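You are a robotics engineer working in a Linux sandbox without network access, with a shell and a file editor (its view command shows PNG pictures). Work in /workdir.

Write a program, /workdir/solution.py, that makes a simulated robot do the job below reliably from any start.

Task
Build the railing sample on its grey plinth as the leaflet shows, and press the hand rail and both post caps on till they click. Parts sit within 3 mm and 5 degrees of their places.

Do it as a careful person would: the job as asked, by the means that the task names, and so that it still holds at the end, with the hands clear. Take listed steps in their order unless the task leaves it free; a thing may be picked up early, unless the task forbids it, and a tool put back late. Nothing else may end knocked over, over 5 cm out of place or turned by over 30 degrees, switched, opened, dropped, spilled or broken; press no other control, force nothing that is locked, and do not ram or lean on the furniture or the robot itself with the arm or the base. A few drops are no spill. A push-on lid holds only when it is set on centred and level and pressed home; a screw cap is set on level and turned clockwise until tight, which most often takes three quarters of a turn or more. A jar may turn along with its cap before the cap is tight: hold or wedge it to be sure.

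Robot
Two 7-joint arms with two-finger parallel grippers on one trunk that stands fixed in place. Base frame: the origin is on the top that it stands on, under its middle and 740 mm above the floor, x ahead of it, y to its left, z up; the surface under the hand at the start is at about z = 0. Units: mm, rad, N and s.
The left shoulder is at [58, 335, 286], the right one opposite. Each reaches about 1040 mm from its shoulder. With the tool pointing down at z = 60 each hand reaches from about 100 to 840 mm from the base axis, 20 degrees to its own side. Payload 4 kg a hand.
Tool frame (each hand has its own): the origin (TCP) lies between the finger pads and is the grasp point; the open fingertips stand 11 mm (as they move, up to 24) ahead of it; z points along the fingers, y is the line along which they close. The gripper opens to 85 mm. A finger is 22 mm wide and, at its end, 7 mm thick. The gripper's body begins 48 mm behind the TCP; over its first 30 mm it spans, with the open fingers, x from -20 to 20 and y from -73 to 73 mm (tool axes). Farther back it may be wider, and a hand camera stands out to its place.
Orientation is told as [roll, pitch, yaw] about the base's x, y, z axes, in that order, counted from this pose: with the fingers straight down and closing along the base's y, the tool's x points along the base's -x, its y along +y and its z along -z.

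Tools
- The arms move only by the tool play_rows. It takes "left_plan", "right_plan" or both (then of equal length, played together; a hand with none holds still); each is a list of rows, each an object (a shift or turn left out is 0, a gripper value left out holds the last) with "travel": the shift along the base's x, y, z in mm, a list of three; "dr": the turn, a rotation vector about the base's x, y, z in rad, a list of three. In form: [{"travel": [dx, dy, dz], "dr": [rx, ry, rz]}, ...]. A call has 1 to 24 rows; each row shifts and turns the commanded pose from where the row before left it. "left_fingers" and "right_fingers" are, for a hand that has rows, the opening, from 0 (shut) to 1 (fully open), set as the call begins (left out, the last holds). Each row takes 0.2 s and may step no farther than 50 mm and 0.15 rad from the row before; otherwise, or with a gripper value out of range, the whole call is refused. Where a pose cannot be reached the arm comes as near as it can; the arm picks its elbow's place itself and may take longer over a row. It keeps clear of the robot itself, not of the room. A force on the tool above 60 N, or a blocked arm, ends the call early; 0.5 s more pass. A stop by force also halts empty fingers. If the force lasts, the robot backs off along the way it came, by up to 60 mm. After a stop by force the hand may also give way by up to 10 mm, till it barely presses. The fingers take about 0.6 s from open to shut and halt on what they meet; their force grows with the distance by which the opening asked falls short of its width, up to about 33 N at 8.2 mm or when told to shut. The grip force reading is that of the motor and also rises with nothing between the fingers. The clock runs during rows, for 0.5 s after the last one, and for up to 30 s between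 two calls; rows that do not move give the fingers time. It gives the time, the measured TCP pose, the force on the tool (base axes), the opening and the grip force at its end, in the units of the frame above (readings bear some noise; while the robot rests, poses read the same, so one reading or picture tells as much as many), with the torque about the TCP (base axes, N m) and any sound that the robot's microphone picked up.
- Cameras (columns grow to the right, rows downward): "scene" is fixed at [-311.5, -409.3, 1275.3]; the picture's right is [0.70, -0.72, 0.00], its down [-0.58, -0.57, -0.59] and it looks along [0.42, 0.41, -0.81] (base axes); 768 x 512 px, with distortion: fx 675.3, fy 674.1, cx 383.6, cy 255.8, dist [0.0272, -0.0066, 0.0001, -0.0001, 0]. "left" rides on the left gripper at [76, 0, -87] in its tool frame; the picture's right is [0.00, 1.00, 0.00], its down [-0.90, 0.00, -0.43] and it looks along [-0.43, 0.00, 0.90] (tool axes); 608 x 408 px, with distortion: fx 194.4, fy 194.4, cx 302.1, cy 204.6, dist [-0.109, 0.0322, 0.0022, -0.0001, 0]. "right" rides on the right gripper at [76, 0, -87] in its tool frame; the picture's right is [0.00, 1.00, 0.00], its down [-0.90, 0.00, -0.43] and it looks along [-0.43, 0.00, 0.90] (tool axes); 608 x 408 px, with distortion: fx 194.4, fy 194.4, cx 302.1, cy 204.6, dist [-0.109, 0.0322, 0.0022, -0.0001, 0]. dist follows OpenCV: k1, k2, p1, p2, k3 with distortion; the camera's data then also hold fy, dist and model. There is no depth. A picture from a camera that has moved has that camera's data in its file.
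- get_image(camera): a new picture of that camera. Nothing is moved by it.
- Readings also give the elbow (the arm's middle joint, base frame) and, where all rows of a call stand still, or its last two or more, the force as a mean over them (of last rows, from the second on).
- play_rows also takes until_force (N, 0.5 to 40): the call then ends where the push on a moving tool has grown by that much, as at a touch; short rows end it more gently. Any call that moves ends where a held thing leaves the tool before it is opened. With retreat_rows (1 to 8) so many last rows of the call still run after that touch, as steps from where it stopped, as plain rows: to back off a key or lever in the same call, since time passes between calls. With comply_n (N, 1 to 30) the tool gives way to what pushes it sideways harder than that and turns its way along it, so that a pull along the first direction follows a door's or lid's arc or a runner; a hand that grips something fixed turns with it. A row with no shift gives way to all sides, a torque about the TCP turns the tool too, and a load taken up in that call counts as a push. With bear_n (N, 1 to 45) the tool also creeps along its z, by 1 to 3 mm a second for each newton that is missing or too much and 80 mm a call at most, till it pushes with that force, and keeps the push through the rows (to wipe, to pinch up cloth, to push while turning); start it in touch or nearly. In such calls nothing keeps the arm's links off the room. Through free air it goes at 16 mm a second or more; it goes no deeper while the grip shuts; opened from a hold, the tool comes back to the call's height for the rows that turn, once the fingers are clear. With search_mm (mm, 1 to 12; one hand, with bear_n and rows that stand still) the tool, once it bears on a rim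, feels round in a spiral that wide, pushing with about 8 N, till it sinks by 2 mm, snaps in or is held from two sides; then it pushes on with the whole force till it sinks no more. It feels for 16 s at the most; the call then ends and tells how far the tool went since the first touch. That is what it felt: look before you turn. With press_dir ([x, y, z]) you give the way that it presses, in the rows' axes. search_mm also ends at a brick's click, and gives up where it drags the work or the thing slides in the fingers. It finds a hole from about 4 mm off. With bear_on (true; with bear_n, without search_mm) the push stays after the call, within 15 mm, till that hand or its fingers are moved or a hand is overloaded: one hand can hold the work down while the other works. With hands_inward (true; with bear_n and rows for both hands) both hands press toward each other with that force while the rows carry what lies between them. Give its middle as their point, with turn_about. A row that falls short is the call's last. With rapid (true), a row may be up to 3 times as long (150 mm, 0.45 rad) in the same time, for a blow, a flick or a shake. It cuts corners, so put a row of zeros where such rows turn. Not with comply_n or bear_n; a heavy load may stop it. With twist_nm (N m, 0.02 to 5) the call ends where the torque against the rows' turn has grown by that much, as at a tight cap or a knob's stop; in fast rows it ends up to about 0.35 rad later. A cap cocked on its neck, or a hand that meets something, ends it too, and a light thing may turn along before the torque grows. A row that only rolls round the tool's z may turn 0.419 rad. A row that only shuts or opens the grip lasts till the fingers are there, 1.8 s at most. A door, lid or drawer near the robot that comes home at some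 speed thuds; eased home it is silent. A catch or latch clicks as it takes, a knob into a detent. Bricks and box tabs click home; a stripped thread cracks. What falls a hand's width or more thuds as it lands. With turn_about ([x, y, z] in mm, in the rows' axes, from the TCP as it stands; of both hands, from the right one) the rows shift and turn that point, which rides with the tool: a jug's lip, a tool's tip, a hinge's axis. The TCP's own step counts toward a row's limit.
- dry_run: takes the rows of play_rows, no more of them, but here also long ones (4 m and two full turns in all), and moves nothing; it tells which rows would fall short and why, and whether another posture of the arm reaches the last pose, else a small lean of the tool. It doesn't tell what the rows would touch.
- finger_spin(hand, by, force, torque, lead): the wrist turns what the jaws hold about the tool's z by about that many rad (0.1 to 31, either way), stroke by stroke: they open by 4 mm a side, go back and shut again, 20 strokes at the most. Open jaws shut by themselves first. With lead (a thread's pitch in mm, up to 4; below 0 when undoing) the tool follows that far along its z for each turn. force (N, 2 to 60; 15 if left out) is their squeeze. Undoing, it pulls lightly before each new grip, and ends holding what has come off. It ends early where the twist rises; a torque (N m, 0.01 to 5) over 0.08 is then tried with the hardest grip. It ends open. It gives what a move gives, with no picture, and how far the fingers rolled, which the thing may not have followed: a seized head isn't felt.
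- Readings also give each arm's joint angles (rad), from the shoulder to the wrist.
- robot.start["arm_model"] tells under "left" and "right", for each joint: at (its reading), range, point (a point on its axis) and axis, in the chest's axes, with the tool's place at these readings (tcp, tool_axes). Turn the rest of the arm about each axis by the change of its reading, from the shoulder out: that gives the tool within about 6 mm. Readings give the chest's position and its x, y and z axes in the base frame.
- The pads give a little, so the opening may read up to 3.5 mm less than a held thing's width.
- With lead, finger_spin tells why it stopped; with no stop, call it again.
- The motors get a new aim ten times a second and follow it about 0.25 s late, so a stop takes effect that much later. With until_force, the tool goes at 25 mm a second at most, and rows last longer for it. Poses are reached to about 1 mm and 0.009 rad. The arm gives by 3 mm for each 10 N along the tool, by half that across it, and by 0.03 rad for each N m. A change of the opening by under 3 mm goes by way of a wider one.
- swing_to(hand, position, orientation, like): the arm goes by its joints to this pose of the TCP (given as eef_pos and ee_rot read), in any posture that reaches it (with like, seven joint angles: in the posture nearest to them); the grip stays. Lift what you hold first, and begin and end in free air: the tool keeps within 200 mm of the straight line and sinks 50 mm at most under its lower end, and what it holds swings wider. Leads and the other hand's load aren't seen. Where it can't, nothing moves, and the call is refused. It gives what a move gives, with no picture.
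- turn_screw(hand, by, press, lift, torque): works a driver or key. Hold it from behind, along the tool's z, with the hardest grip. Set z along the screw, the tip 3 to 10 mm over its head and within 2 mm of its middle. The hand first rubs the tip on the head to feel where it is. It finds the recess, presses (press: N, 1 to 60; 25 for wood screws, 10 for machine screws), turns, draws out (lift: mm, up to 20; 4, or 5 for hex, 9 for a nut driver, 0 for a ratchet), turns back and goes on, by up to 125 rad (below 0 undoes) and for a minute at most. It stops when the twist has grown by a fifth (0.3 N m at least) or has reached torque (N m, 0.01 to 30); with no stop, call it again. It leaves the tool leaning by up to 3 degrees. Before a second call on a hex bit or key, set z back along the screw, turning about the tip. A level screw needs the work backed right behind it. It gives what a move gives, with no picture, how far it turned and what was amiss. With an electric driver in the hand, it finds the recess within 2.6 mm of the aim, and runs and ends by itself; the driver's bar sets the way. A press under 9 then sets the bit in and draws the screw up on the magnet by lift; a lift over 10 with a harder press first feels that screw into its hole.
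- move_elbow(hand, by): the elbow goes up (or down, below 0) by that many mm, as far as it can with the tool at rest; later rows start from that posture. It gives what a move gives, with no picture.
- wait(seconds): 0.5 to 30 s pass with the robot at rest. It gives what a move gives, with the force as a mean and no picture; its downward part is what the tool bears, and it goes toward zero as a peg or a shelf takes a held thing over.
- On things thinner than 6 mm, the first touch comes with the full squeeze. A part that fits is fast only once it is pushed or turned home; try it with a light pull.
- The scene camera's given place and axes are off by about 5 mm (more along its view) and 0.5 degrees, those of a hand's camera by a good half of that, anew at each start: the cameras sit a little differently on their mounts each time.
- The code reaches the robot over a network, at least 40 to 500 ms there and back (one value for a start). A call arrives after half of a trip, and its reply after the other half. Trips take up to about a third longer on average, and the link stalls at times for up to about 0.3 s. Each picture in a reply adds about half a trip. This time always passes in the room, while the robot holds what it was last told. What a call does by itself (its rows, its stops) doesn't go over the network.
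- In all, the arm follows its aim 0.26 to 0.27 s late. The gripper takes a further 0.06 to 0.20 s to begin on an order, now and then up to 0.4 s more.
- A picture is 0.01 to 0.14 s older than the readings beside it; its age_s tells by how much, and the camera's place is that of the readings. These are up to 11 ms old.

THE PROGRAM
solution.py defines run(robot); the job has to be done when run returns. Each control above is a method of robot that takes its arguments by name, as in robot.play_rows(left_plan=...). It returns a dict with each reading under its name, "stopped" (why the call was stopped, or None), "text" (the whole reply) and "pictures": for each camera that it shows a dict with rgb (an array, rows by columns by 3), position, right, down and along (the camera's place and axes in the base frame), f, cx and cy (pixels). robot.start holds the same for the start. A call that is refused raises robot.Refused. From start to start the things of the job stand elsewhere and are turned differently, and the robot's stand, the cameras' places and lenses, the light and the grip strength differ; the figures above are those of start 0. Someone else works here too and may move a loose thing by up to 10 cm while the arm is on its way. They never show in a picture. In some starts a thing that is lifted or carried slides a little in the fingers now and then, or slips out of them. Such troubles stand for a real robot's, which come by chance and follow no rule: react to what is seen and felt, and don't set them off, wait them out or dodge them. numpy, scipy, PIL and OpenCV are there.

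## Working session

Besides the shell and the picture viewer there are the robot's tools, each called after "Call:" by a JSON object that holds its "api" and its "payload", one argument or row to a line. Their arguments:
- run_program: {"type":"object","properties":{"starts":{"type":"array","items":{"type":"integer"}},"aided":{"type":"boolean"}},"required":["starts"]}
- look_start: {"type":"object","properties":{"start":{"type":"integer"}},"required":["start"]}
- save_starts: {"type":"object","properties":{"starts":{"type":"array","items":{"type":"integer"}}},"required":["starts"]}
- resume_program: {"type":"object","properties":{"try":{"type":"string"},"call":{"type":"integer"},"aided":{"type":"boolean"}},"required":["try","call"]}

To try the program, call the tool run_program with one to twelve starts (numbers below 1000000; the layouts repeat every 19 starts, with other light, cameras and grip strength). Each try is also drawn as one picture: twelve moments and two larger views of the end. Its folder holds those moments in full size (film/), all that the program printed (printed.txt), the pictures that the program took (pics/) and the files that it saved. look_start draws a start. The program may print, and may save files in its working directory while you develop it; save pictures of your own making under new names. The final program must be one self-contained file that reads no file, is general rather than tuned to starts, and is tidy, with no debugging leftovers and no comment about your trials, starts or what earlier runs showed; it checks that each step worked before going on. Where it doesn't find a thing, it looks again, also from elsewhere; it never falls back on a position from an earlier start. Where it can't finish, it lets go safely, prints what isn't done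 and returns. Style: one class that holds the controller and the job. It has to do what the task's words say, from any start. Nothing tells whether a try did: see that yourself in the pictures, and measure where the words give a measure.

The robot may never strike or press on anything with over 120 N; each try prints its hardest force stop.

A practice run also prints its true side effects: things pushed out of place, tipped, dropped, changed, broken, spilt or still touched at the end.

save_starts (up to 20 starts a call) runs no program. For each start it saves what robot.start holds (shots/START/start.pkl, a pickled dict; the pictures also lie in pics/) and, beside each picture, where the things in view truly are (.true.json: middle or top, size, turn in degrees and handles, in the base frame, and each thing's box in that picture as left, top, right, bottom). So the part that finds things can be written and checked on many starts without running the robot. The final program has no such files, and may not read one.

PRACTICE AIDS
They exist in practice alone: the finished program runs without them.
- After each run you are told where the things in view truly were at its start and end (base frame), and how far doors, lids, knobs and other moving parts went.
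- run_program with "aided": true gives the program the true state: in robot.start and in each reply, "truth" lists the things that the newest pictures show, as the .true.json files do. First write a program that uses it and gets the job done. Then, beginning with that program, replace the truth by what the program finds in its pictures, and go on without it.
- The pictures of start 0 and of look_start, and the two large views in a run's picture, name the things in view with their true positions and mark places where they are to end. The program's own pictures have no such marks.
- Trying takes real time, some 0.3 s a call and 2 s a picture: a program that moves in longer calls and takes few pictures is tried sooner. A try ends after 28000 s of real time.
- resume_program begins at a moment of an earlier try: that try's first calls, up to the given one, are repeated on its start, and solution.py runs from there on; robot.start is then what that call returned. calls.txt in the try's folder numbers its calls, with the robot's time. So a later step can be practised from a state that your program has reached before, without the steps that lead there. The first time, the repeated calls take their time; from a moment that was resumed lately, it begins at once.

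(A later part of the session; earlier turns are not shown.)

```bash
cd /workdir && cat src/f_motion.py
```

```text
class RailingBuilder:
    """Drives the two arms, keeps track of the parts and builds the railing."""

    def __init__(self, robot):
        self.robot = robot
        self.state = dict(robot.start)
        chest = np.array(robot.start["chest position"])
        self.shoulder = {hand: np.r_[robot.start["arm_model"][hand]["point"][0][:2], 0] + chest for hand in HANDS}
        self.base = {hand: np.vstack([column(*self.shoulder[hand][:2], 0, 200, 50),
                                      column(*self.shoulder[hand][:2], 200, 340, 60)]) for hand in HANDS}
        self.aim = {hand: self.tool(hand) for hand in HANDS}
        self.opening = dict.fromkeys(HANDS, OPEN)
        self.parked = dict.fromkeys(HANDS, False)
        self.hand = "right"  # the hand that moved last
        self.held = None
        self.in_hand = self.gripped = None  # the held part's pose in the tool's frame: now, and when it was gripped
        self.misread = np.eye(4)  # how the camera's idea of that pose is off
        self.marks = None  # where the camera last saw the held part's edges
        self.clicked = False  # whether a click was heard since the last part was picked up
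        self.searches = self.regrips = 0
        self.mirages = []  # poses at which a closer look did not show what seemed to be there
        self.things = []
        self.doubtful = []  # spots round which the table has to be looked over again
        self.failed = []  # tool poses at which a grasp or a swing came to nothing
        self.bad_spots = []  # spare places that could not be got to
        pictures = robot.start["pictures"]
        self.white = {name: table_colour(picture["rgb"]) for name, picture in pictures.items()}
        self.mounts = {hand: np.eye(4) for hand in HANDS}
        self.camera_seat = inverse(self.tool("left")) @ camera_pose(pictures["left"])
        self.views = [self.view_of(name, picture) for name, picture in pictures.items()]
        self.far_x, self.far_y = table_limits(self.views)
        self.room = np.array([slab(-100, 0, 2000), slab(0, 1500, 50, 2000, at=(self.far_x + 55, 0)),
                              slab(0, 1500, 2000, 50, at=(0, self.far_y + 50))])
        self.clutter = np.array([slab(0, 290, 2000)])

    # ------------------------------------------------------------------------ readings and plain moves

    def call(self, control, **arguments):
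        """Use one of the robot's controls, take in its readings, and notice a click or a lost part."""
        reply = getattr(self.robot, control)(**arguments)
        self.state.update(reply)
        self.clicked |= any(sound in reply["text"].partition("heard:")[2] for sound in ("snap", "click"))
        if self.held is not None:
            thing, before = self.held, self.held.pose
            thing.pose = self.tool(self.hand) @ self.in_hand
            if self.state[self.hand + "_width"] < HOLDS[thing.kind][0] - 6 or "left the tool" in reply["text"]:
                self.held, self.aim[self.hand] = None, self.tool(self.hand)
                self.fingers(self.hand, HOLDS[thing.kind][0] + 5)
                self.lose(thing, before if control == "swing_to" else None)
                raise Trouble(f"the {thing.kind} slipped out of the fingers")
        return reply

    def tool(self, hand):
        axes = Rotation.from_euler("xyz", self.state[hand + "_ee_rot"]).as_matrix() @ DOWN_AXES
        return pose(self.state[hand + "_eef_pos"], axes)

    def angles(self, hand):
        return np.array(self.state[hand + "_joint angles"]) * JOINT_SIGNS[hand]

    def force(self, hand):
        return float(np.linalg.norm(self.state[hand + "_contact_force"]))

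    def move(self, hand, goal, control, /, **arguments):
        """Make a move and keep track of the commanded pose; tell why the move stopped early, if it did."""
        self.hand, self.parked[hand] = hand, False
        stopped = self.call(control, **arguments)["stopped"]
        self.aim[hand] = self.tool(hand) if stopped or distance(goal, self.tool(hand)) > 4 else goal
        return stopped

    def slide(self, hand, goal, step=25.0, **guard):
        """Move the tool on a straight line."""
        shift, spin = goal[:3, 3] - self.aim[hand][:3, 3], turn_between(self.aim[hand], goal)
        count = min(24, int(max(np.linalg.norm(shift), np.linalg.norm(spin) * 200) / step) + 1)
        rows = [{"travel": (shift / count).tolist(), "dr": (spin / count).tolist()}] * count
        return self.move(hand, goal, "play_rows", **{hand + "_plan": rows}, **guard)

    def follow(self, hand, tools, **guard):
        """Move the tool gently through these poses, as far as they are in reach; tell whether all were."""
        tools = poses_between([self.aim[hand]] + tools, 15)
        for first in range(1, len(tools), 24):
            part = [self.aim[hand]] + tools[first:first + 24]
            rows = [{"travel": (b - a)[:3, 3].tolist(), "dr": turn_between(a, b).tolist()}
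                    for a, b in zip(part, part[1:])]
            if len(rows) > 2 and "fall short" in self.robot.dry_run(**{hand + "_plan": rows})["text"]:
                return False
            if self.move(hand, part[-1], "play_rows", **{hand + "_plan": rows}, **guard):
                self.doubtful.append(self.tool(hand)[:2, 3])
                raise Trouble(f"the {hand} arm was held up on its way")
            if self.aim[hand] is not part[-1]:
                return False
        return True

    def settle(self, hand, goal):
        """Move the tool to a pose in free air and take up what it falls short."""
        for _ in range(3):
            if not self.follow(hand, [goal], until_force=6):
                raise Trouble(f"the place is out of the {hand} arm's reach")
            here = self.tool(hand)
            if math.dist(goal[:2, 3], here[:2, 3]) < 0.8 and np.linalg.norm(turn_between(here, goal)) < 0.005:
                return
            self.aim[hand] = here

    def fingers(self, hand, opening):
        """Open or shut the fingers and tell how wide they end."""
        self.call("play_rows", **{hand + "_plan": [{}], hand + "_fingers": min(opening / OPEN, 1.0)})
        self.opening[hand] = max(opening, self.state[hand + "_width"])
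        return self.state[hand + "_width"]

    def swing(self, hand, angles):
        tool = arm_frames(self.shoulder[hand], angles)[2]
        orientation = Rotation.from_matrix(tool[:3, :3] @ DOWN_AXES).as_euler("xyz")
        if self.move(hand, tool, "swing_to", hand=hand, position=tool[:3, 3].tolist(),
                     orientation=orientation.tolist(), like=(angles * JOINT_SIGNS[hand]).tolist()):
            self.doubtful.append(self.tool(hand)[:2, 3])
            raise Trouble(f"the {hand} arm met something on its way")

    # ------------------------------------------------------------------------ keeping clear

    def others(self, *but):
        return [thing for thing in self.things if not any(thing is skipped for skipped in but)]

    def all_of(self, kind):
        return [thing for thing in self.things if thing.kind == kind]

    def robot_boxes(self, hand):
        return np.vstack([self.base[hand], arm_boxes(self.shoulder[hand], self.angles(hand)),
                          placed(hand_boxes(self.opening[hand]), self.tool(hand))])

    def obstacles(self, hand, but=(), other_arm=True):
        """All that stands round this arm, less the held part and the things given."""
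        other = other_hand(hand)
        return np.vstack([self.room, self.clutter, MAST, self.robot_boxes(other) if other_arm else self.base[other],
                          boxes_of(self.others(self.held, *but))])

    def carried(self, hand):
        """The boxes of the hand and of what it holds, in the tool's frame."""
        boxes = hand_boxes(self.opening[hand])
        if self.held is not None and hand == self.hand:
            return np.vstack([boxes, placed(self.held.shape.boxes, self.in_hand)])
        return boxes

    def gap(self, hand, postures, carried, obstacles):
        """The smallest gap of hand, load and arm to the obstacles over these postures."""
        shoulder = self.shoulder[hand]
        hands = np.vstack([placed(carried, arm_frames(shoulder, angles)[2]) for angles in postures])
        arms = np.vstack([arm_boxes(shoulder, angles) for angles in postures])
        return min(clearance(hands, np.vstack([obstacles, self.base[hand]])), clearance(arms, obstacles) + MARGIN)

    def swing_gap(self, hand, start, end, carried, obstacles):
        """The gap along a swing; none at all if the tool would stray farther than a swing allows."""
        change = np.abs(end - start) @ [600, 650, 350, 450, 300, 310, 130]
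        postures = np.linspace(start, end, int(change / 35) + 3)
        track = np.array([arm_frames(self.shoulder[hand], angles)[2][:3, 3] for angles in postures])
        stray = np.linalg.norm(track - np.linspace(track[0], track[-1], len(track)), axis=1).max()
        if stray > 170 or track[:, 2].min() < min(track[0, 2], track[-1, 2]) - 40:
            return -math.inf
        return self.gap(hand, postures, carried, obstacles)

    def route(self, hand, goal, refused=()):
        """The quickest free chain of swings to these joint angles, by way of raised and upright poses."""
        start, shoulder = self.angles(hand), self.shoulder[hand]
        carried, obstacles = self.carried(hand), self.obstacles(hand)
        gaps = [self.gap(hand, [start], carried, obstacles), max(3, self.gap(hand, [goal], carried, obstacles))]
        ends = [min(MARGIN, 0.7 * gap, gap - 1) for gap in gaps]
        stops = [raised(arm_frames(shoulder, angles)[2], rise) for angles in (start, goal)
                 for rise in (60, 130, 210, 300)]
        nodes = [start, goal] + [arm_angles(shoulder, tool) for tool in stops]
        for share, radius, height in itertools.product((0, 0.33, 0.67, 1), (240, 400, 540), (280, 400)):
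            between = start + share * (goal - start)
            for roll in {between[6], start[6], goal[6]}:
                nodes.append(upright_angles(shoulder, between[0], radius, height, roll))
        nodes = [node for node in nodes if node is not None]
        queue, before = [(0.0, 0.0, 0, 0)], {}
        while queue and 1 not in before:
            _, spent, node, last = heapq.heappop(queue)
            leg = np.array([nodes[last], nodes[node]])
            needed = min(ends[0] if last == 0 else MARGIN, ends[1] if node == 1 else MARGIN)
            if node in before or any(np.abs(leg - other).max() < 0.3 for other in refused if node):
                continue
            if node and self.swing_gap(hand, *leg, carried, obstacles) < needed:
                continue
            before[node] = last
            for onward, angles in enumerate(nodes):
                cost = spent + np.abs(angles - nodes[node]).max() + 0.1 * np.abs(angles - nodes[node]).sum() + 0.5
                heapq.heappush(queue, (cost + np.abs(goal - angles).max() + 0.5 * (onward != 1), cost, onward, node))
        if 1 not in before:
            return []
        chain = [1]
        while before[chain[-1]]:
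            chain.append(before[chain[-1]])
        return [nodes[node] for node in reversed(chain)]

    def travel(self, hand, goal):
        """Bring the arm to these joint angles through free air, by another way if one is refused."""
        refused = []
        while len(refused) < 5 and (route := self.route(hand, goal, refused)):
            try:
                for angles in route:
                    self.swing(hand, angles)
                return
            except self.robot.Refused:
                refused.append(np.array([self.angles(hand), angles]))
        raise Trouble(f"the {hand} arm finds no free way")

    def parking(self, hand, keep_clear):
        """A raised posture out to the arm's own side, as far round as the wall and the other arm's work allow."""
        side = 1 if hand == "left" else -1
        obstacles = np.vstack([self.obstacles(hand, other_arm=False), keep_clear])
        for heading, (radius, height) in itertools.product(np.arange(1.3, -0.7, -0.1),
                                                           ((320, 400), (200, 450), (450, 400))):
            angles = upright_angles(self.shoulder[hand], side * heading, radius, height, self.angles(hand)[6])
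            if self.gap(hand, [angles], self.carried(hand), obstacles) > 1.5 * MARGIN:
                return angles
        return None

    def park(self, hand, keep_clear=NO_BOXES):
        """Take an arm out of the other one's way."""
        if not self.parked[hand] or clearance(self.robot_boxes(hand)[6:], keep_clear) < MARGIN:
            angles = self.parking(hand, keep_clear)
            if angles is None:
                raise Trouble(f"the {hand} arm cannot make room")
            self.travel(hand, angles)
            self.parked[hand] = True
```

```bash
cd /workdir && cat src/g_seeing.py
```

```text
    # ------------------------------------------------------------------------ looking

    def view_of(self, name, picture):
        """A picture with its colours scaled so that the table reads 100 in each, and all about its camera."""
        image = picture["rgb"] * (100 / self.white[name])
        table = image[::2, ::2][is_table(image[::2, ::2])]
        if len(table) > 1500:
            image *= 100 / np.median(table, axis=0)
        robot = [MAST] + [self.robot_boxes(hand) for hand in HANDS if hand != name]
        if name in HANDS:
            robot += [self.base[name], arm_boxes(self.shoulder[name], self.angles(name))[:1],
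                      placed(finger_boxes(self.state[name + "_width"]), self.tool(name))]
        return SimpleNamespace(hand=name, camera=camera_pose(picture) @ self.mounts.get(name, np.eye(4)),
                               image=image.astype(np.float32), own_boxes=np.vstack(robot), dist=picture["dist"],
                               focal=np.array([picture["f"], picture["fy"]]),
                               centre=np.array([picture["cx"], picture["cy"]]))

    def snap(self, camera):
        return self.view_of(camera, self.call("get_image", camera=camera)["pictures"][camera])

    def overlook(self, hand, spot, roll, height):
        """A free posture with the hand upright and its camera about over the spot."""
        shoulder, options = self.shoulder[hand], []
        for yaw, dx, dy in itertools.product(np.arange(12) * math.pi / 6, (0, -50, 50), (0, -50, 50, -100, 100)):
            tool = pose((spot[0] + dx, spot[1] + dy, height), turn(UP * yaw) @ DOWN_AXES)
            tool[:2, 3] -= (tool[:3, :3] @ self.camera_seat[:3, 3])[:2]
            angles = arm_angles(shoulder, tool)
            if angles is not None:
                options.append((math.hypot(dx, dy) + 50 * abs(angles[6] - roll), angles))
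        carried, obstacles = self.carried(hand), self.obstacles(hand)
        for _, angles in sorted(options, key=lambda option: option[0]):
            if self.gap(hand, [angles], carried, obstacles) > MARGIN:
                return angles
        return None

    def sweep(self, middle, columns, height):
        """Take pictures from above, along two lines across the table round y = middle."""
        left_end = min(middle + 480, self.far_y - 130)
        lines = np.arange(left_end, left_end - 1000, -230)
        views = []
        for hand in HANDS:
            mine = [y for y in lines if (y > -60) == (hand == "left")]
            if mine:
                self.park(other_hand(hand))
            mine = mine if hand == "right" else mine[::-1]
            for x, roll, ys in zip(columns, (1.3, -1.3), (mine, mine[::-1])):
                for y in ys:
                    angles = self.overlook(hand, (x, y), roll if hand == "left" else -roll, height)
                    if angles is not None and self.route(hand, angles):
                        self.travel(hand, angles)
                        views.append(self.snap(hand))
        return views

    def guesses(self, kind, rests, maps_at, area, free, count, doubt=ON_TABLE):
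        """Things of this kind at the places, and in those of the resting poses, that match the plan maps best."""
        ranked = []
        for rest in rests:
            upright, lying = abs(rest[2, 2]) > 0.999, abs(rest[2, 2]) < 0.001
            period = 2 * math.pi / (SHAPES[kind].turns if upright else 1)
            alike = 1 if kind != "sleeve" else 4 if upright else 2 if lying else 1
            yaws = (-0.5, 0.5) if kind == "leaflet" else (0, period / alike)
            ranked += [(score, [place @ pose(yaw=k * period / alike) @ rest for k in range(alike)])
                       for score, place in likely_places(kind, rest, maps_at, area, free, yaws, count)]
        ranked = sorted(ranked, key=lambda pair: -pair[0])[:count * min(len(rests), 3)]
        return [new_thing(kind, at, doubt) for _, poses in ranked for at in poses]

    def fallen_guesses(self, kind, maps_at, area, count):
        """Guesses at a part that may have come to rest anyhow: on the table, on the plinth, in a hole or a seat."""
        things, floors = [], [(0, np.ones(area[2:], bool))]
        floors += [(PLINTH_TOP, ~uncovered(area, grown(boxes_of([plinth]), 20))) for plinth in self.all_of("plinth")]
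        for level, free in floors if kind in HOLDS else floors[:1]:
            for rests, doubt in (([np.eye(4)] + fallen_poses(kind), ON_TABLE), (leaning_poses(kind), LEANING)):
                things += self.guesses(kind, [raised(rest, level) for rest in rests], maps_at, area, free, count, doubt)
        things += [new_thing(kind, hole) for hole in self.rack_holes() if kind == "baluster"]
        return things + [new_thing(kind, over_seat(seat, height), LEANING / 3)
                         for seat in self.open_seats(kind) for height in (0, *seat.entries)]

    def rack_holes(self):
        return [rack.pose @ pose((k * RACK_PITCH, 0, RACK_FLOOR)) for rack in self.all_of("rack") for k in range(-3, 4)]

    def weigh(self, thing, views, others):
        """Fit a thing to the views that are nearest to it, and tell how well they bear it out."""
        near = sorted(views, key=lambda view: distance(view.camera, thing.pose))[:7]
        refine([thing], near, others)
        return evidence(thing, near, others)

    def find(self, kinds, views, area, least=0.45, fallen=False):
        """Search the area for the missing things of these kinds, and add those that the views bear out."""
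        flat = [thing for thing in self.things if fallen and thing.kind not in ("leaflet", "sleeve", "baluster")]
        for view in views:
            view.open = unblocked(view, self.others(*flat), flat)
        maps_at = functools.cache(lambda z: plan_maps(views, area, z))
        for kind in [kind for kind in kinds if kind in self.missing()]:
            count, free = KIT[kind][0] - len(self.all_of(kind)) + 3, uncovered(area, grown(boxes_of(self.things), 6))
            things = (self.fallen_guesses(kind, maps_at, area, count) if fallen
                      else self.guesses(kind, [np.eye(4)], maps_at, area, free, count))
            merits = []
            for thing in things:
                proof = self.weigh(thing, views, self.things)
                mirages = sum(distance(thing.pose, at) < 8 for at in self.mirages)
                merits.append(proof.merit * (proof.seen > 12) - 0.06 * (thing.doubt is not ON_TABLE) - 0.1 * mirages)
            for merit, thing in sorted(zip(merits, things), key=lambda pair: -pair[0]):
                if kind in self.missing() and merit > least and self.has_room(thing):
                    self.things.append(thing)
                    boxes = boxes_of([thing])
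                    self.clutter = self.clutter[[box[3] > 100 or clearance(box[None], boxes) > 5
                                                 for box in self.clutter]]

    def has_room(self, thing):
        """Whether a thing can be where it seems to be, given all the others."""
        holders = ("rack", "bottom rail") if thing.kind == "baluster" and thing.pose[2, 2] > 0.99 else ()
        boxes = boxes_of([other for other in self.things if other.kind not in holders])
        return (clearance(boxes_of([thing]), np.vstack([boxes, MAST])) > (-20 if self.seat_of(thing) else -5)
                and apply(thing.pose, thing.shape.points)[:, 2].min() > -5
                and all(distance(thing.pose, twin.pose) > 12 for twin in self.all_of(thing.kind)))

    def calibrate(self, views):
        """Fit all that is known so far together with the cameras' seats on the hands."""
        if self.things:
            refine(self.things, views, reaches=(18, 18, 14, 14, 10, 10, 8, 6, 4, 3, 2), mounts=self.mounts)

    def missing(self):
        return [kind for kind, (count, _) in KIT.items() if len(self.all_of(kind)) < count]

    def all_found(self):
        return set(self.missing()) <= {"leaflet"}

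    def survey(self):
        """Look the table over until every part is found, then map whatever else stands on it."""
        for hand in HANDS:
            self.slide(hand, raised(self.tool(hand), max(1, 330 - self.tool(hand)[2, 3])))
        views, middle = [view for view in self.views if view.hand in HANDS], self.far_y - 500
        for columns, shift in (((200, 470), 0), ((120, 350), -115), ((280, 560), -230)):
            views += self.sweep(middle + shift, columns, 330)
            area = search_area((-60, middle + shift - 700), (self.far_x, self.far_y))
            self.things = []
            self.find(["plinth", "leaflet"], views, area, least=0.3)
            for kinds in (["hand rail", "bottom rail", "top rail", "rack", "light", "skirt", "cap"], ["top rail"]):
                self.calibrate(views)
                self.find(kinds, views, area)
            self.find(["block"], views, area)
            self.find(["sleeve"], views, area)
            self.things += [new_thing("baluster", hole) for hole in self.rack_holes()]
            self.calibrate(views)
            if self.all_found():
                break
        if not self.all_of("plinth"):
            raise Trouble("the plinth is not to be found")
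        for view in views:
            view.open = unblocked(view, self.things)
        known = np.vstack([boxes_of(self.things), *self.base.values(), MAST[:3], self.room[1:]])
        self.clutter = np.vstack([clutter_boxes(views, area, uncovered(area, grown(known, 12))),
                                  slab(0, 290, 2000, 500, at=(0, area[1] - 500))])

    def lose(self, thing, since=None):
        """Strike a thing off the list, and note that it has to be looked for along its way."""
        self.things = self.others(thing)
        since = thing.pose if since is None else since
        self.doubtful += list(np.linspace(thing.pose[:2, 3], since[:2, 3], int(distance(thing.pose, since) / 60) + 1))

    def look_again(self):
        """Look the doubtful spots over, and then farther and farther round them, till all is accounted for."""
        spots, views = np.array(self.doubtful), []
        self.searches += 1
        grid = spots[0] + (np.mgrid[-8:8, -10:10].reshape(2, -1).T + (self.searches / 2) % 1) * 150
        grid = grid[(grid[:, 0] > -20) & (grid[:, 0] < self.far_x) & (grid[:, 1] < self.far_y - 40)]
        apart = np.linalg.norm(grid[:, None] - spots, axis=-1).min(1)
        for near, far, least in ((-1, 155, 0.67), (155, 280, 0.62), (280, 430, 0.57)):
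            stations = list(grid[(apart > near) & (apart <= far)])
            for hand in (self.hand, other_hand(self.hand)):
                views += self.visit(hand, stations)
            area = search_area(np.maximum(spots.min(0) - far - 50, (-60, -2000)),
                               np.minimum(spots.max(0) + far + 50, (self.far_x, self.far_y)))
            self.find_build(views)
            for thing in self.others(*self.built(), *self.all_of("leaflet")):
                if np.linalg.norm(spots - thing.pose[:2, 3], axis=1).min() < far + 50:
                    before, proof = thing.pose, self.weigh(thing, views, self.others(thing))
                    if proof.seen <= 12 or proof.presence < 0.5:
                        thing.pose = before
                    if proof.seen > 12 and proof.presence < 0.35:
                        self.things = self.others(thing)
            self.find([kind for kind in KIT if kind != "leaflet"], views, area,
                      max(0.45, least - 0.05 * self.searches), fallen=True)
            if self.all_found():
                self.doubtful, self.searches = [], 0
                return
        if self.searches < 3:
            raise Trouble("not to be found: " + ", ".join(self.missing()))

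    def find_build(self, views):
        """Find the plinth again with all that is built on it, if the views show that it has moved."""
        whole, others = joined(self.built()), self.others(*self.built())
        trials = [changed(whole)]
        proofs = [self.weigh(trials[0], views, others)]
        if proofs[0].seen < 40:
            return
        if proofs[0].support < 0.55:
            area = search_area(whole.pose[:2, 3] - 320, whole.pose[:2, 3] + 320)
            for view in views:
                view.open = unblocked(view, others)
            yaws, maps_at = yaw_of(whole.pose) + np.array([-0.8, 0.8]), lambda z: plan_maps(views, area, z)
            places = likely_places("plinth", np.eye(4), maps_at, area, 1, yaws, 4)
            trials += [changed(whole, pose=at) for _, at in places]
            proofs += [self.weigh(trial, views, others) for trial in trials[1:]]
        self.shift_build(trials[np.argmax([proof.support for proof in proofs])].pose)

    def visit(self, hand, stations):
        """Take pictures from over those of the stations that suit this hand, and strike them off."""
        side, views = 1 if hand == "left" else -1, []
        todo = [spot for spot in stations if side * spot[1] > -260 and math.dist(spot, self.shoulder[hand][:2]) < 760]
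        while todo:
            spot = min(todo, key=lambda spot: math.dist(spot, self.tool(hand)[:2, 3]))
            todo = [other for other in todo if other is not spot]
            self.park(other_hand(hand))
            angles = self.overlook(hand, spot, self.angles(hand)[6], 290)
            if angles is not None and self.route(hand, angles):
                self.travel(hand, angles)
                views.append(self.snap(hand))
                stations[:] = [other for other in stations if other is not spot]
        return views

    def sight(self, thing, others, enough, view=None):
        """A fresh view that shows enough of a thing; the hand steps aside for it if need be."""
        hand, start = self.hand, self.aim[self.hand]
        carried, obstacles = self.carried(hand), self.obstacles(hand)
        views = [view or self.snap(hand)]
        for step in ((0, 70, -20), (0, -70, -20), (-60, 0, -20), (60, 0, -20), (0, 0, -70)):
            if evidence(thing, views[-1:], others).seen > enough:
                break
            path = [raised(start, 20), nudged(start, np.r_[(start[:3, :3] @ step)[:2], -step[2]])]
            chain = self.postures(hand, poses_between(path, 15))
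            if chain and self.gap(hand, chain, carried, obstacles) > 8 and self.follow(hand, path):
                views.append(self.snap(hand))
                self.follow(hand, [path[0], start])
        return max(views, key=lambda view: evidence(thing, [view], others).seen)

    def fit(self, thing, view, doubt, others, axes=np.eye(3), reaches=(6, 4, 2.5, 2), starts=None):
        """The pose of a thing in a fresh view, or None if the view does not show it about where it should be."""
        if starts is None:
            starts = [nudged(thing.pose, side * 4 * axes[:, k]) for k in range(3) if doubt[k] >= 4 for side in (-1, 1)]
        best, highest = None, 0.42
        for start in [thing.pose] + starts:
            trial = changed(thing, pose=start, doubt=np.array(doubt), doubt_axes=axes)
            refine([trial], [view], others, reaches)
            proof = evidence(trial, [view], others)
            merit = (proof.support + proof.presence) / 2 - 0.04 * (start is not thing.pose)
            if merit > highest and proof.seen > 4:
                best, highest = trial.pose, merit
        return best

    def built(self):
        """The plinth and all that is built on it."""
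        return self.all_of("plinth") + [thing for thing in self.things if thing.built]

    def shift_build(self, plinth_pose):
        change = plinth_pose @ inverse(self.built()[0].pose)
        for thing in self.built():
            thing.pose = change @ thing.pose

    def follow_build(self, view):
        """See where the plinth stands now."""
        whole, others = joined(self.built()), self.others(*self.built())
        found = self.fit(whole, self.sight(whole, others, 130, view), (4, 4, 0.3, 0.001, 0.001, 0.02), others)
        if found is None:
            self.doubtful.append(whole.pose[:2, 3])
            raise Trouble("the plinth is not where it was")
        self.shift_build(found)
```

```bash
cd /workdir && cat src/h_plan.py
```

```text
    # ------------------------------------------------------------------------ choosing hand and grasp

    def postures(self, hand, tools):
        """The joint angles at these tool poses, or None if the arm cannot go through them in one posture."""
        chain = []
        for tool in tools:
            chain.append(arm_angles(self.shoulder[hand], tool))
            if chain[-1] is None or np.abs(chain[-1] - chain[-2:][0]).max() > 1.2:
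                return None
        return chain

    def leg(self, hand, tools):
        """The tool's poses down to a grasp or a seat, with their cost; None if the arm cannot reach them."""
        chain = self.postures(hand, tools + [raised(tools[-1], 60)])
        if chain is None:
            return None
        crowding = max(0, 300 - math.dist(tools[-1][:2, 3], self.shoulder[other_hand(hand)][:2])) / 30
        failures = sum(distance(tools[-1], tool) < 15 and np.linalg.norm(turn_between(tools[-1], tool)) < 0.15
                       for tool in self.failed)
        return SimpleNamespace(tools=tools, chain=chain, cost=max(map(strain, chain)) + crowding + 3 * failures,
                               opening=None, squeeze=None)

    def finger_room(self, hand, leg, thing):
        """The widest opening with which the hand can pass along a leg, and the cost of the squeeze."""
        obstacles, width = self.obstacles(hand, but=[thing], other_arm=False), HOLDS[thing.kind][0]
        for path in (leg.tools[-1:], poses_between(leg.tools + [raised(leg.tools[-1], 60)], 12)):
            chain = self.postures(hand, path)
            if chain is None or self.gap(hand, chain, hand_boxes(width + 1), obstacles) < 2:
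                return None, math.inf
        for slack, cost in ((8, 0), (5, 0.5), (3.5, 1.5), (2.5, 3)):
            if self.gap(hand, chain, hand_boxes(width + 2 * slack), obstacles) > 2:
                return width + 2 * slack, cost
        return None, math.inf

    def grip_frame(self, thing):
        """The pose for which a part is gripped: its own, but level for a skirt that hangs askew round its post."""
        seat = thing.kind == "skirt" and self.seat_of(thing)
        if not seat:
            return thing.pose
        level = min((seat.pose @ change for change in symmetries("skirt")),
                    key=lambda at: np.linalg.norm(turn_between(at, thing.pose)))
        return nudged(level, middle_of(thing) - middle_of(changed(thing, pose=level)))

    def options(self, hand, things, seats):
        """All the ways in which this hand can reach one of the things, and then one of the seats."""
        legs = {}
        for thing in things:
            twins = [changed(thing, pose=thing.pose @ change) for change in symmetries(thing.kind)]
            frames = [self.grip_frame(twin) for twin in twins]
            for cost, grasp in grasps_of(thing.kind, max(frame[2, 2] for frame in frames) > 0.9):
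                picks = []
                for twin, frame in zip(twins, frames):
                    tool = frame @ grasp
                    if tool[2, 2] < -0.3 and abs(tool[2, 1]) < (0.3 if thing.kind == "baluster" else 0.55):
                        key = (tool.round(2) + 0.0).tobytes()
                        if key not in legs:
                            legs[key] = self.leg(hand, [raised(tool, 40), tool])
                        picks += [(twin.pose, legs[key])] if legs[key] else []
                for n, (seat, way) in enumerate((seat, way) for seat in seats for way in seat.ways if picks):
                    key = (n, grasp.tobytes())
                    if key not in legs:
                        legs[key] = self.leg(hand, [over_seat(seat, *step) @ grasp for step in way + [(0, 0)]])
                    put = legs[key]
                    for frame, pick in picks if put else ():
                        swings = np.abs(np.diff([self.angles(hand), pick.chain[0], put.chain[0]], axis=0)).max(1).sum()
                        yield SimpleNamespace(hand=hand, thing=thing, frame=frame, grasp=grasp, pick=pick, put=put,
                                              seat=seat, way=way, cost=cost + pick.cost + put.cost + 0.3 * swings
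                                              + 0.5 * self.parked[hand])

    def plan(self, things, seats):
        """The best choice of part, seat, hand and grasp, or None if there is none."""
        options = [option for hand in HANDS for option in self.options(hand, things, seats)]
        best, lowest = None, math.inf
        for option in sorted(options, key=lambda option: option.cost):
            hand, cost = option.hand, option.cost
            if cost >= lowest:
                break
            for leg in (option.pick, option.put):
                if cost < lowest and leg.squeeze is None:
                    leg.opening, leg.squeeze = self.finger_room(hand, leg, option.thing)
                cost += leg.squeeze or 0
            if cost < lowest:
                option.room = grown(np.vstack([arm_and_hand(self.shoulder[hand], angles)
                                               for angles in option.pick.chain + option.put.chain]), 20)
                if self.parking(other_hand(hand), option.room) is not None:
                    best, lowest = option, cost
        return best

    def standing(self, thing):
        """All that stands on the table besides this thing."""
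        return np.vstack([self.room[1:], self.clutter, MAST[:3], *self.base.values(), boxes_of(self.others(thing))])

    def spare_seats(self, thing, rests, near):
        """Free places to put a part down in one of these ways, nearest first: for each, its seats in all turns."""
        boxes = self.standing(thing)
        spots = np.mgrid[150:self.far_x - 80:60, -500:self.far_y - 100:60].reshape(2, -1).T
        for rest in rests:
            yaws = np.arange(0, 2 * math.pi / (min(thing.shape.turns, 8) if rest[2, 2] > 0.5 else 1), math.pi / 4)
            found = 0
            for spot in sorted(spots, key=lambda spot: math.dist(spot, near)):
                places = [pose((*spot, 0), yaw=yaw) @ rest for yaw in yaws if found < 12]
                places = [place for place in places if clearance(placed(thing.shape.boxes, place), boxes) > 25]
                if places:
                    found += 1
                    yield [spare_seat(thing.kind, place) for place in places]

    def plan_stopover(self, things, seats):
        """A plan to put a part down where, and how, one of the hands can take it on to its seat."""
        for thing in things:
            here = thing.pose
            rests = [np.eye(4)] + [rest for rest in fallen_poses(thing.kind) if rest[2, 2] > here[2, 2] + 0.5]
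            for spares in self.spare_seats(thing, rests, (here[:2, 3] + seats[0].pose[:2, 3]) / 2):
                useful = []
                for spare in spares:
                    thing.pose = spare.pose
                    useful += [spare] if spare.pose[2, 2] < 0.5 or self.plan([thing], seats) else []
                thing.pose = here
                plan = self.plan([thing], [spare for spare in useful if not self.has_failed(spare.pose)])
                if plan:
                    return plan
        return None

    def plan_put_down(self):
        """A plan to put the held part down, turned as little as may be."""
        hand, thing, grasp = self.hand, self.held, inverse(self.in_hand)
        changes = symmetries(thing.kind)
        rests = sorted([np.eye(4)] + fallen_poses(thing.kind),
                       key=lambda rest: -max((rest @ change)[2, :3] @ thing.pose[2, :3] for change in changes))
        for spares in self.spare_seats(thing, rests, thing.pose[:2, 3]):
            seats = [changed(spare, pose=spare.pose @ change) for spare in spares for change in changes
                     if not self.has_failed(spare.pose)]
            for seat in sorted(seats, key=lambda seat: np.linalg.norm(turn_between(thing.pose, seat.pose)))[:8]:
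                put = self.leg(hand, [over_seat(seat, *step) @ grasp for step in seat.ways[0] + [(10, 0)]])
                if put:
                    put.opening, _ = self.finger_room(hand, put, thing)
                if put and put.opening:
                    return SimpleNamespace(hand=hand, seat=seat, way=seat.ways[0], put=put)
        return None

    def has_failed(self, place):
        return any(math.dist(place[:2, 3], spot) < 30 for spot in self.bad_spots)

    def plan_drag(self, thing):
        """A plan to draw a part into the open with the shut fingertips on its top, or None."""
        boxes, around = boxes_of([thing]), self.standing(thing)
        around = around[corners_of(around)[..., 2].max(1) > heights_of(boxes)[0] + 3]
        options = []
        for bearing in np.arange(12) * math.pi / 6:
            shift = turn(UP * bearing)[:, 0] * 55
            gaps = [clearance(placed(boxes, pose(shift * share)), around, 40) for share in np.linspace(0, 1, 8)]
            if min(gaps) < min(gaps[0], 3) - 1.5:
                continue
            for hand, yaw, pitch in itertools.product(HANDS, np.arange(8) * math.pi / 4, (0, 0.3, -0.3, 0.6, -0.6)):
                axes = turn(UP * yaw) @ turn((0, pitch, 0)) @ DOWN_AXES
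                tool = pose(middle_of(thing) + UP * (3 + 11 * abs(pitch)) - finger_reach(0) * axes[:, 2], axes)
                leg = self.leg(hand, [raised(tool, 40), tool, nudged(tool, shift)])
                if leg:
                    options.append((leg.cost + 4 * abs(pitch) - gaps[-1] / 4, hand, leg))
        for _, hand, leg in sorted(options, key=lambda option: option[0]):
            chain = self.postures(hand, poses_between(leg.tools + [raised(leg.tools[-1], 60)], 12))
            if chain and self.gap(hand, chain, hand_boxes(0), self.obstacles(hand, [thing], other_arm=False)) > 3:
                room = grown(np.vstack([arm_and_hand(self.shoulder[hand], angles) for angles in leg.chain]), 20)
                if self.parking(other_hand(hand), room) is not None:
                    return SimpleNamespace(hand=hand, thing=thing, leg=leg, room=room)
        return None

    def hover(self, hand, tool):
        """The lowest pose over this one from which the hand, with its load, can swing away freely."""
        carried, obstacles = self.carried(hand), self.obstacles(hand)
        best = tool
        for rise in range(0, 260, 20):
            chain = self.postures(hand, [tool, raised(tool, rise)])
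            if chain is None:
                break
            best = raised(tool, rise)
            if self.gap(hand, chain[1:], carried, obstacles) > MARGIN:
                break
        return best

    def approach(self, hand, tool):
        """Swing to a free pose over this one, and come straight down to it."""
        above = self.hover(hand, tool)
        angles = arm_angles(self.shoulder[hand], above)
        if angles is None:
            raise Trouble("the place is out of reach")
        self.travel(hand, angles)
        if above[2, 3] > tool[2, 3]:
            self.settle(hand, tool)

    def bring(self, goal):
        """Carry the held part to a pose: level, slowly and low if there is such a way, else by swings."""
        hand, thing, grasp = self.hand, self.held, inverse(self.in_hand)
        carried, obstacles = self.carried(hand), self.obstacles(hand)
        there, track = arm_angles(self.shoulder[hand], goal @ grasp), None
        spin = turn_between(thing.pose, goal)
        if there is not None and math.dist(thing.pose[2, :3], goal[2, :3]) < 0.1:
            roll = (there - self.angles(hand)) @ [1, 0, 0, 0, 0, 0, -1]
            track = low_track(thing.kind, self.aim[hand] @ self.in_hand, goal, roll + wrap(spin[2] - roll),
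                              placed(carried, grasp), np.vstack([obstacles, grown(self.base[hand], 12)]),
                              lambda at: arm_angles(self.shoulder[hand], at @ grasp))
        chain = track and self.postures(hand, poses_between([at @ grasp for at in track[1:-1]], 15))
        if not (chain and self.gap(hand, chain, carried, obstacles) > 4
                and self.follow(hand, [at @ grasp for at in track[1:]])):
            self.withdraw(hand, 15)
            self.approach(hand, goal @ grasp)

    def withdraw(self, hand, rise):
        """Go straight up by at least that much, till the hand and its load are in free air."""
        if self.slide(hand, self.hover(hand, raised(self.tool(hand), rise)), step=12):
            raise Trouble(f"the {hand} hand was stopped on its way up")
```

```bash
cd /workdir && cat src/i_handle.py
```

```text
    # ------------------------------------------------------------------------ picking up

    def pick_up(self, plan):
        """Look at the part from over it, grip it and lift it off."""
        hand, thing, grasp, width = plan.hand, plan.thing, plan.grasp, HOLDS[plan.thing.kind][0]
        thing.pose, tool = plan.frame, plan.pick.tools[-1]
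        self.fingers(hand, plan.pick.opening)
        tips = heights_of(placed(finger_boxes(plan.pick.opening), tool))[0]
        clear = min(heights_of(boxes_of([thing]))[1] - tips, 45) + 8
        self.approach(hand, raised(tool, clear + (70 if "rail" in thing.kind else 6)))
        racked = thing.kind == "baluster" and thing.pose[2, 2] > 0.9
        found = self.fit(thing, self.snap(hand), (4, 4, 0.01, 1e-4, 1e-4, 1e-4) if racked else ON_TABLE,
                         self.others(thing))
        if found is None:
            self.lose(thing)
            self.mirages.append(thing.pose)
            raise Trouble(f"the {thing.kind} is not where it was")
        thing.pose = found
        tool = self.grip_frame(thing) @ grasp
        self.settle(hand, raised(tool, clear))
        if (self.slide(hand, tool, step=4, until_force=5) or self.force(hand) > 4
                or abs(self.fingers(hand, 0) - width) > 2.5):
            self.lose(thing)
            self.fingers(hand, plan.pick.opening)
            raise Trouble(f"the fingers did not get round the {thing.kind}")
        in_hand, axes = inverse(self.tool(hand)) @ thing.pose, inverse(grasp)[:3, :3]
        axes = turn((0, Rotation.from_matrix(in_hand[:3, :3] @ axes.T).as_rotvec()[1], 0)) @ axes
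        self.held, self.in_hand, self.clicked = thing, pose(in_hand[:3, 3] * (1, 0, 1), axes), False
        view = self.snap(hand)
        seen = self.seen_in_hand(view, [], (1, 0.5, 1, 0.01, 0.02, 0.01), (3, 2, 2))
        self.gripped, self.misread = self.in_hand, np.eye(4) if seen is None else seen @ inverse(self.in_hand)
        self.marks = landmarks(view, self.as_seen(), self.others(thing))
        if self.slide(hand, raised(self.aim[hand], 14), step=4, until_force=15):
            raise Trouble(f"the {thing.kind} cannot be lifted")

    def as_seen(self):
        """The held part where the camera should see it."""
        return changed(self.held, pose=self.tool(self.hand) @ self.misread @ self.in_hand)

    def seen_in_hand(self, view, starts, doubt, reaches):
        """The held part's pose in the tool's frame as the view shows it, or None."""
        tool, thing = self.tool(self.hand), self.held
        found = self.fit(thing, view, doubt, self.others(thing), tool[:3, :3], reaches, starts)
        return None if found is None else inverse(tool) @ found

    def check_hold(self, view):
        """Allow for what the part has slid in the fingers since it was last seen there, and tell how far that is."""
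        if self.marks and still_there(view, self.marks) > 0.68:
            return 0.0
        tool, thing, before = self.tool(self.hand), self.held, self.as_seen()
        drops = np.arange(-3, headroom(thing.kind), 3)
        slides = [(0, drop, 0) for drop in drops] + [(side, drop, 0) for side in (-6, 6) for drop in drops[1::3]]
        slides += [(0, drop, angle) for angle in (-0.3, -0.2, -0.1, 0.1, 0.2, 0.3) for drop in drops[1::2]]
        starts = [raised(tool @ pose((side, 0, 0), turn((0, angle, 0))) @ self.gripped, -drop)
                  for side, drop, angle in slides]
        now = self.seen_in_hand(view, starts, (4, 0.5, 4, 0.01, 0.08, 0.01), (6, 4, 2.5, 2))
        if now is None:
            return math.inf
        after = changed(thing, pose=tool @ now)
        old, new = (evidence(guess, [view], self.others(thing)) for guess in (before, after))
        if new.support < old.support + 0.1 or new.support * new.seen < 1.05 * old.support * old.seen:
            return 0.0
        self.in_hand, self.marks = inverse(self.misread) @ now, landmarks(view, after, self.others(thing))
        thing.pose = tool @ self.in_hand
        return np.linalg.norm(corners_of(boxes_of([after])) - corners_of(boxes_of([before])), axis=-1).max()

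    def trust_hold(self, view):
        """Tell whether the part has slid a little in the fingers; one that has slid far is to be gripped anew."""
        slid = self.check_hold(view)
        if slid > 4 and self.regrips < 2:
            self.regrips += 1
            raise Trouble(f"the {self.held.kind} has slid in the fingers")
        return 0 < slid < math.inf

    def drag(self, plan):
        """Draw a part into the open, where the fingers can get round it."""
        hand, thing, (_, start, end) = plan.hand, plan.thing, plan.leg.tools
        self.failed.append(end)
        self.park(other_hand(hand), plan.room)
        self.fingers(hand, 0)
        self.approach(hand, raised(start, min(heights_of(boxes_of([thing]))[1] - middle_of(thing)[2], 40) + 8))
        self.lose(thing, nudged(thing.pose, (end - start)[:3, 3]))
        if self.slide(hand, start, step=2, until_force=4):
            self.slide(hand, raised(self.tool(hand), -2))
        self.slide(hand, nudged(self.aim[hand], (end - start)[:3, 3]), step=4, until_force=15)

    # ------------------------------------------------------------------------ setting on

    def take_aim(self, seat):
        """Look at the held part and at what it is to be set on."""
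        view, host = self.snap(self.hand), seat.host
        self.trust_hold(view)
        self.follow_build(view)
        if host.kind != "plinth":
            found = self.fit(host, view, (1, 1, 0.1, 0.002, 0.002, 0.01), self.others(host), reaches=(3, 2, 2))
            host.pose = host.pose if found is None else found
        seat.pose = host.pose @ seat.offset

    def shift_part(self, goal, step, force):
        """Move the held part towards a pose; tell whether it met that much resistance."""
        return self.slide(self.hand, goal @ inverse(self.in_hand), step, until_force=force)

    def feel_down(self, seat, height):
        """Lower the held part slowly till it bears: a rail more gently, lest a touch at its end swivel it."""
        return self.shift_part(over_seat(seat, height), *((0.7, 2) if "rail" in self.held.kind else (1.7, 5)))

    def height_over(self, seat):
        return self.held.pose[2, 3] - seat.pose[2, 3]

    def lower(self, seat):
        """Bring the held part down till it bears, slowly wherever it has to enter."""
        first, last = seat.entries[0] - 8, seat.entries[-1] + 5
        if self.height_over(seat) > first > last and self.feel_down(seat, first):
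            return
        if self.height_over(seat) > last + 3 and self.shift_part(over_seat(seat, last), 5, 5):
            return
        self.feel_down(seat, -6)

    def probe(self, seat):
        """Try round about the place where the held part is blocked; tell whether it has found its way on."""
        blocked, aimed = self.height_over(seat), seat.pose
        ring = [(1, 0), (-1, 0), (0, 1), (0, -1), (0.7, 0.7), (-0.7, -0.7), (0.7, -0.7), (-0.7, 0.7)]
        for radius, (x, y) in itertools.product((1.3, 2.6), ring):
            seat.pose = aimed @ pose((radius * x, radius * y, 0))
            self.shift_part(over_seat(seat, blocked + 2.5), 1.5, 4)
            self.feel_down(seat, blocked - 6)
            if self.clicked or self.height_over(seat) < blocked - 2.5:
                return True
        seat.pose = aimed
        return False

    def press_home(self, seat):
        """Push the held part home: lightly, or harder and harder till it clicks; tell whether it is home."""
        snaps = self.held.kind in SNAPPING
        for force in (12, 18, 25) if snaps else (10,):
            self.shift_part(over_seat(seat, -force / 2 - 6), 1.5, force)
            if self.clicked:
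                break
        return self.clicked or not snaps

    def insert(self, seat):
        """Set the held part on from just over its seat, and push it home; tell whether it got there."""
        self.settle(self.hand, over_seat(seat, seat.entries[0] + 6) @ inverse(self.in_hand))
        for _ in range(5):
            self.lower(seat)
            if self.clicked or self.height_over(seat) < (4.5 if self.held.kind in SNAPPING else 2.5):
                return self.press_home(seat)
            if not (self.trust_hold(self.snap(self.hand)) or self.probe(seat)):
                break
        return self.clicked

    def back_out(self, trail):
        """Take the hand back through these poses, from its present height on."""
        for tool in trail[::-1]:
            if tool[2, 3] > self.tool(self.hand)[2, 3] - 5:
                self.slide(self.hand, tool, 5, until_force=8)

    def work_in(self, seat, way):
        """Take the held part from over its seat along its way in; back out if it does not get home."""
        trail = [over_seat(seat, *step) @ inverse(self.in_hand) for step in way]
        try:
            for _ in range(2):
                if len(way) > 1 and self.height_over(seat) > way[1][0] + 20:
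                    self.shift_part(over_seat(seat, *way[1]), 6, 4)
                self.take_aim(seat)
                if not any(self.shift_part(over_seat(seat, *step), 4, 4) for step in way[1:]) and self.insert(seat):
                    return
                blocked = self.height_over(seat)
                self.back_out(trail[1:] or trail)
            for skirt in self.all_of("skirt") if self.held.kind == "sleeve" and blocked < 25 else ():
                skirt.built &= distance(skirt.pose, seat.pose) > 20  # it is in the way, and has to be set anew
            raise Trouble(f"the {self.held.kind} does not go on")
        except Trouble:
            if self.held is not None:
                self.back_out(trail)
            raise

    def let_go(self, plan, doubt):
        """Open the fingers, draw back, and see where the part has stayed."""
        thing, self.held = self.held, None
        self.fingers(plan.hand, plan.put.opening)
        self.withdraw(plan.hand, 60)
        thing.pose, others = plan.seat.pose, self.others(thing)
        view = self.sight(thing, others, 45 if thing.kind == "skirt" else 12)
        found = self.fit(thing, view, doubt, others)
        if found is None:
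            self.lose(thing)
            raise Trouble(f"the {thing.kind} did not stay where it was set")
        thing.pose = found
        return view

    def set_on(self, plan):
        """Carry the held part to its seat, set it on, let go, and see that it sits right."""
        thing, seat = self.held, plan.seat
        if math.dist(middle_of(thing)[:2], seat.pose[:2, 3]) < 10:
            self.shift_part(over_seat(seat, *plan.way[-1]), 5, 8)
        else:
            self.bring(over_seat(seat, *plan.way[0]))
        self.work_in(seat, plan.way)
        view = self.let_go(plan, (3, 3, 3, 0.03, 0.03, 0.05))
        self.follow_build(view)
        home = seat.host.pose @ seat.offset
        off = inverse(home) @ thing.pose
        most = 2.0 if thing.kind == "skirt" else 4.0
        if not self.clicked and (off[2, 3] > most or math.hypot(*off[:2, 3]) > 5 or off[2, 2] < math.cos(most / 55)):
            raise Trouble(f"the {thing.kind} does not sit right")
        thing.pose, thing.built, self.clicked, self.regrips = home, True, False, 0

    def set_down(self, plan):
        """Carry the held part to a spare place, lower it till it bears, and let go."""
        try:
            self.bring(over_seat(plan.seat, *plan.way[0]))
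        except Trouble:
            self.bad_spots.append(plan.seat.pose[:2, 3])
            raise
        if self.check_hold(self.snap(plan.hand)):
            self.shift_part(over_seat(plan.seat, *plan.way[0]), 4, 5)
        self.shift_part(over_seat(plan.seat, -20), 2.5, 5)
        self.let_go(plan, ON_TABLE)

    # ------------------------------------------------------------------------ the job

    def open_seats(self, kind):
        """The seats for this kind of part that are ready and still empty."""
        seats = [final_seat(kind, host, pose((x, 0, z), yaw=yaw), entries)
                 for part, host_kind, places, entries in STEPS if part == kind for x, z, yaw in places
                 for host in self.all_of(host_kind) if host.built or host_kind == "plinth"]
        return [seat for seat in seats
                if not any(thing.built and distance(thing.pose, seat.pose) < 12 for thing in self.all_of(kind))]

    def seat_of(self, thing):
        """The open seat in or on which a part lies, if any."""
        upright = max((thing.pose @ change)[2, 2] for change in symmetries(thing.kind))
        for seat in self.open_seats(thing.kind):
            offset = middle_of(thing) - middle_of(changed(thing, pose=seat.pose))
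            if math.hypot(*offset[:2]) < 7 and -4 < offset[2] < seat.entries[0] + 18 and upright > 0.8:
                return seat
        return None

    def carry(self, plan):
        """Do one plan, and remember the tool's pose at which it went wrong, if it does."""
        leg = plan.pick
        try:
            self.park(other_hand(plan.hand), plan.room)
            self.pick_up(plan)
            leg = plan.put
            (self.set_on if plan.seat.host else self.set_down)(plan)
        except Trouble:
            self.failed.append(leg.tools[-1])
            raise

    def put_down(self):
        """Set the held part, if there is one, down on a free place."""
        if self.held is not None:
            plan = self.plan_put_down()
            if plan is None:
                raise Trouble(f"there is no room to put the {self.held.kind} down")
            self.set_down(plan)

    def recover(self):
        """Get the hand empty and clear, and find out how things stand."""
        self.put_down()
        self.withdraw(self.hand, 45)
        if self.doubtful:
            self.look_again()

    def add_part(self, kind):
        """Set one part of this kind on, or bring it to where it can be taken from; one on the plinth comes first."""
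        things, seats = [thing for thing in self.all_of(kind) if not thing.built], self.open_seats(kind)
        if not things:
            self.doubtful = self.doubtful or [seats[0].pose[:2, 3]]
            raise Trouble(f"no {kind} is to be found")
        things = [thing for thing in things if clearance(boxes_of([thing]), boxes_of(self.built())) < 10][:1] or things
        seat = self.seat_of(things[0])
        if seat and self.clicked:
            things[0].pose, things[0].built, self.clicked = seat.pose, True, False
        elif plan := self.plan(things, [seat] if seat else seats) or self.plan_stopover(things, seats):
            self.carry(plan)
        elif plan := self.plan_drag(things[0]):
            self.drag(plan)
            raise Trouble(f"the {kind} had to be drawn into the open")
        else:
            self.mirages.append(things[0].pose)
            self.lose(things[0])
            raise Trouble(f"no grasp suits the {kind}")

    def build(self):
        """Go through the leaflet's steps; after a mishap, recover and try again."""
        self.survey()
        troubles, unsettled = collections.Counter(), False
        while kind := next((kind for kind, *_ in STEPS if self.open_seats(kind)), None):
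            try:
                if unsettled:
                    self.recover()
                else:
                    self.add_part(kind)
                unsettled = False
            except (Trouble, self.robot.Refused) as trouble:
                troubles[kind] += 1
                unsettled = True
                if troubles[kind] > 8 + KIT[kind][0]:
                    raise
                print(f"Trying again: {trouble}.")

    def stand_clear(self):
        """Let go of what is still held, on a support, and take both hands away from the work."""
        hand = self.hand
        with contextlib.suppress(Trouble, self.robot.Refused):
            self.put_down()
        if self.held is not None:
            width, self.held = HOLDS[self.held.kind][0], None
            self.slide(hand, raised(self.tool(hand), 20 - self.tool(hand)[2, 3]), step=5, until_force=4)
            self.fingers(hand, width + 10)
        with contextlib.suppress(Trouble, self.robot.Refused):
            self.withdraw(hand, 30)
            self.park(hand)

    def do_job(self):
        try:
            self.build()
        except (Trouble, self.robot.Refused) as trouble:
            print(f"Giving up: {trouble}.")
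        finally:
            self.stand_clear()
        placed_kinds = [thing.kind for thing in self.things if thing.built]
        undone = [f"{KIT[kind][0] - placed_kinds.count(kind)} x {kind}" for kind, *_ in STEPS
                  if placed_kinds.count(kind) < KIT[kind][0]]
        print("Not set on: " + ", ".join(undone) + "." if undone else "The railing is built.")


def run(robot):
    RailingBuilder(robot).do_job()
```

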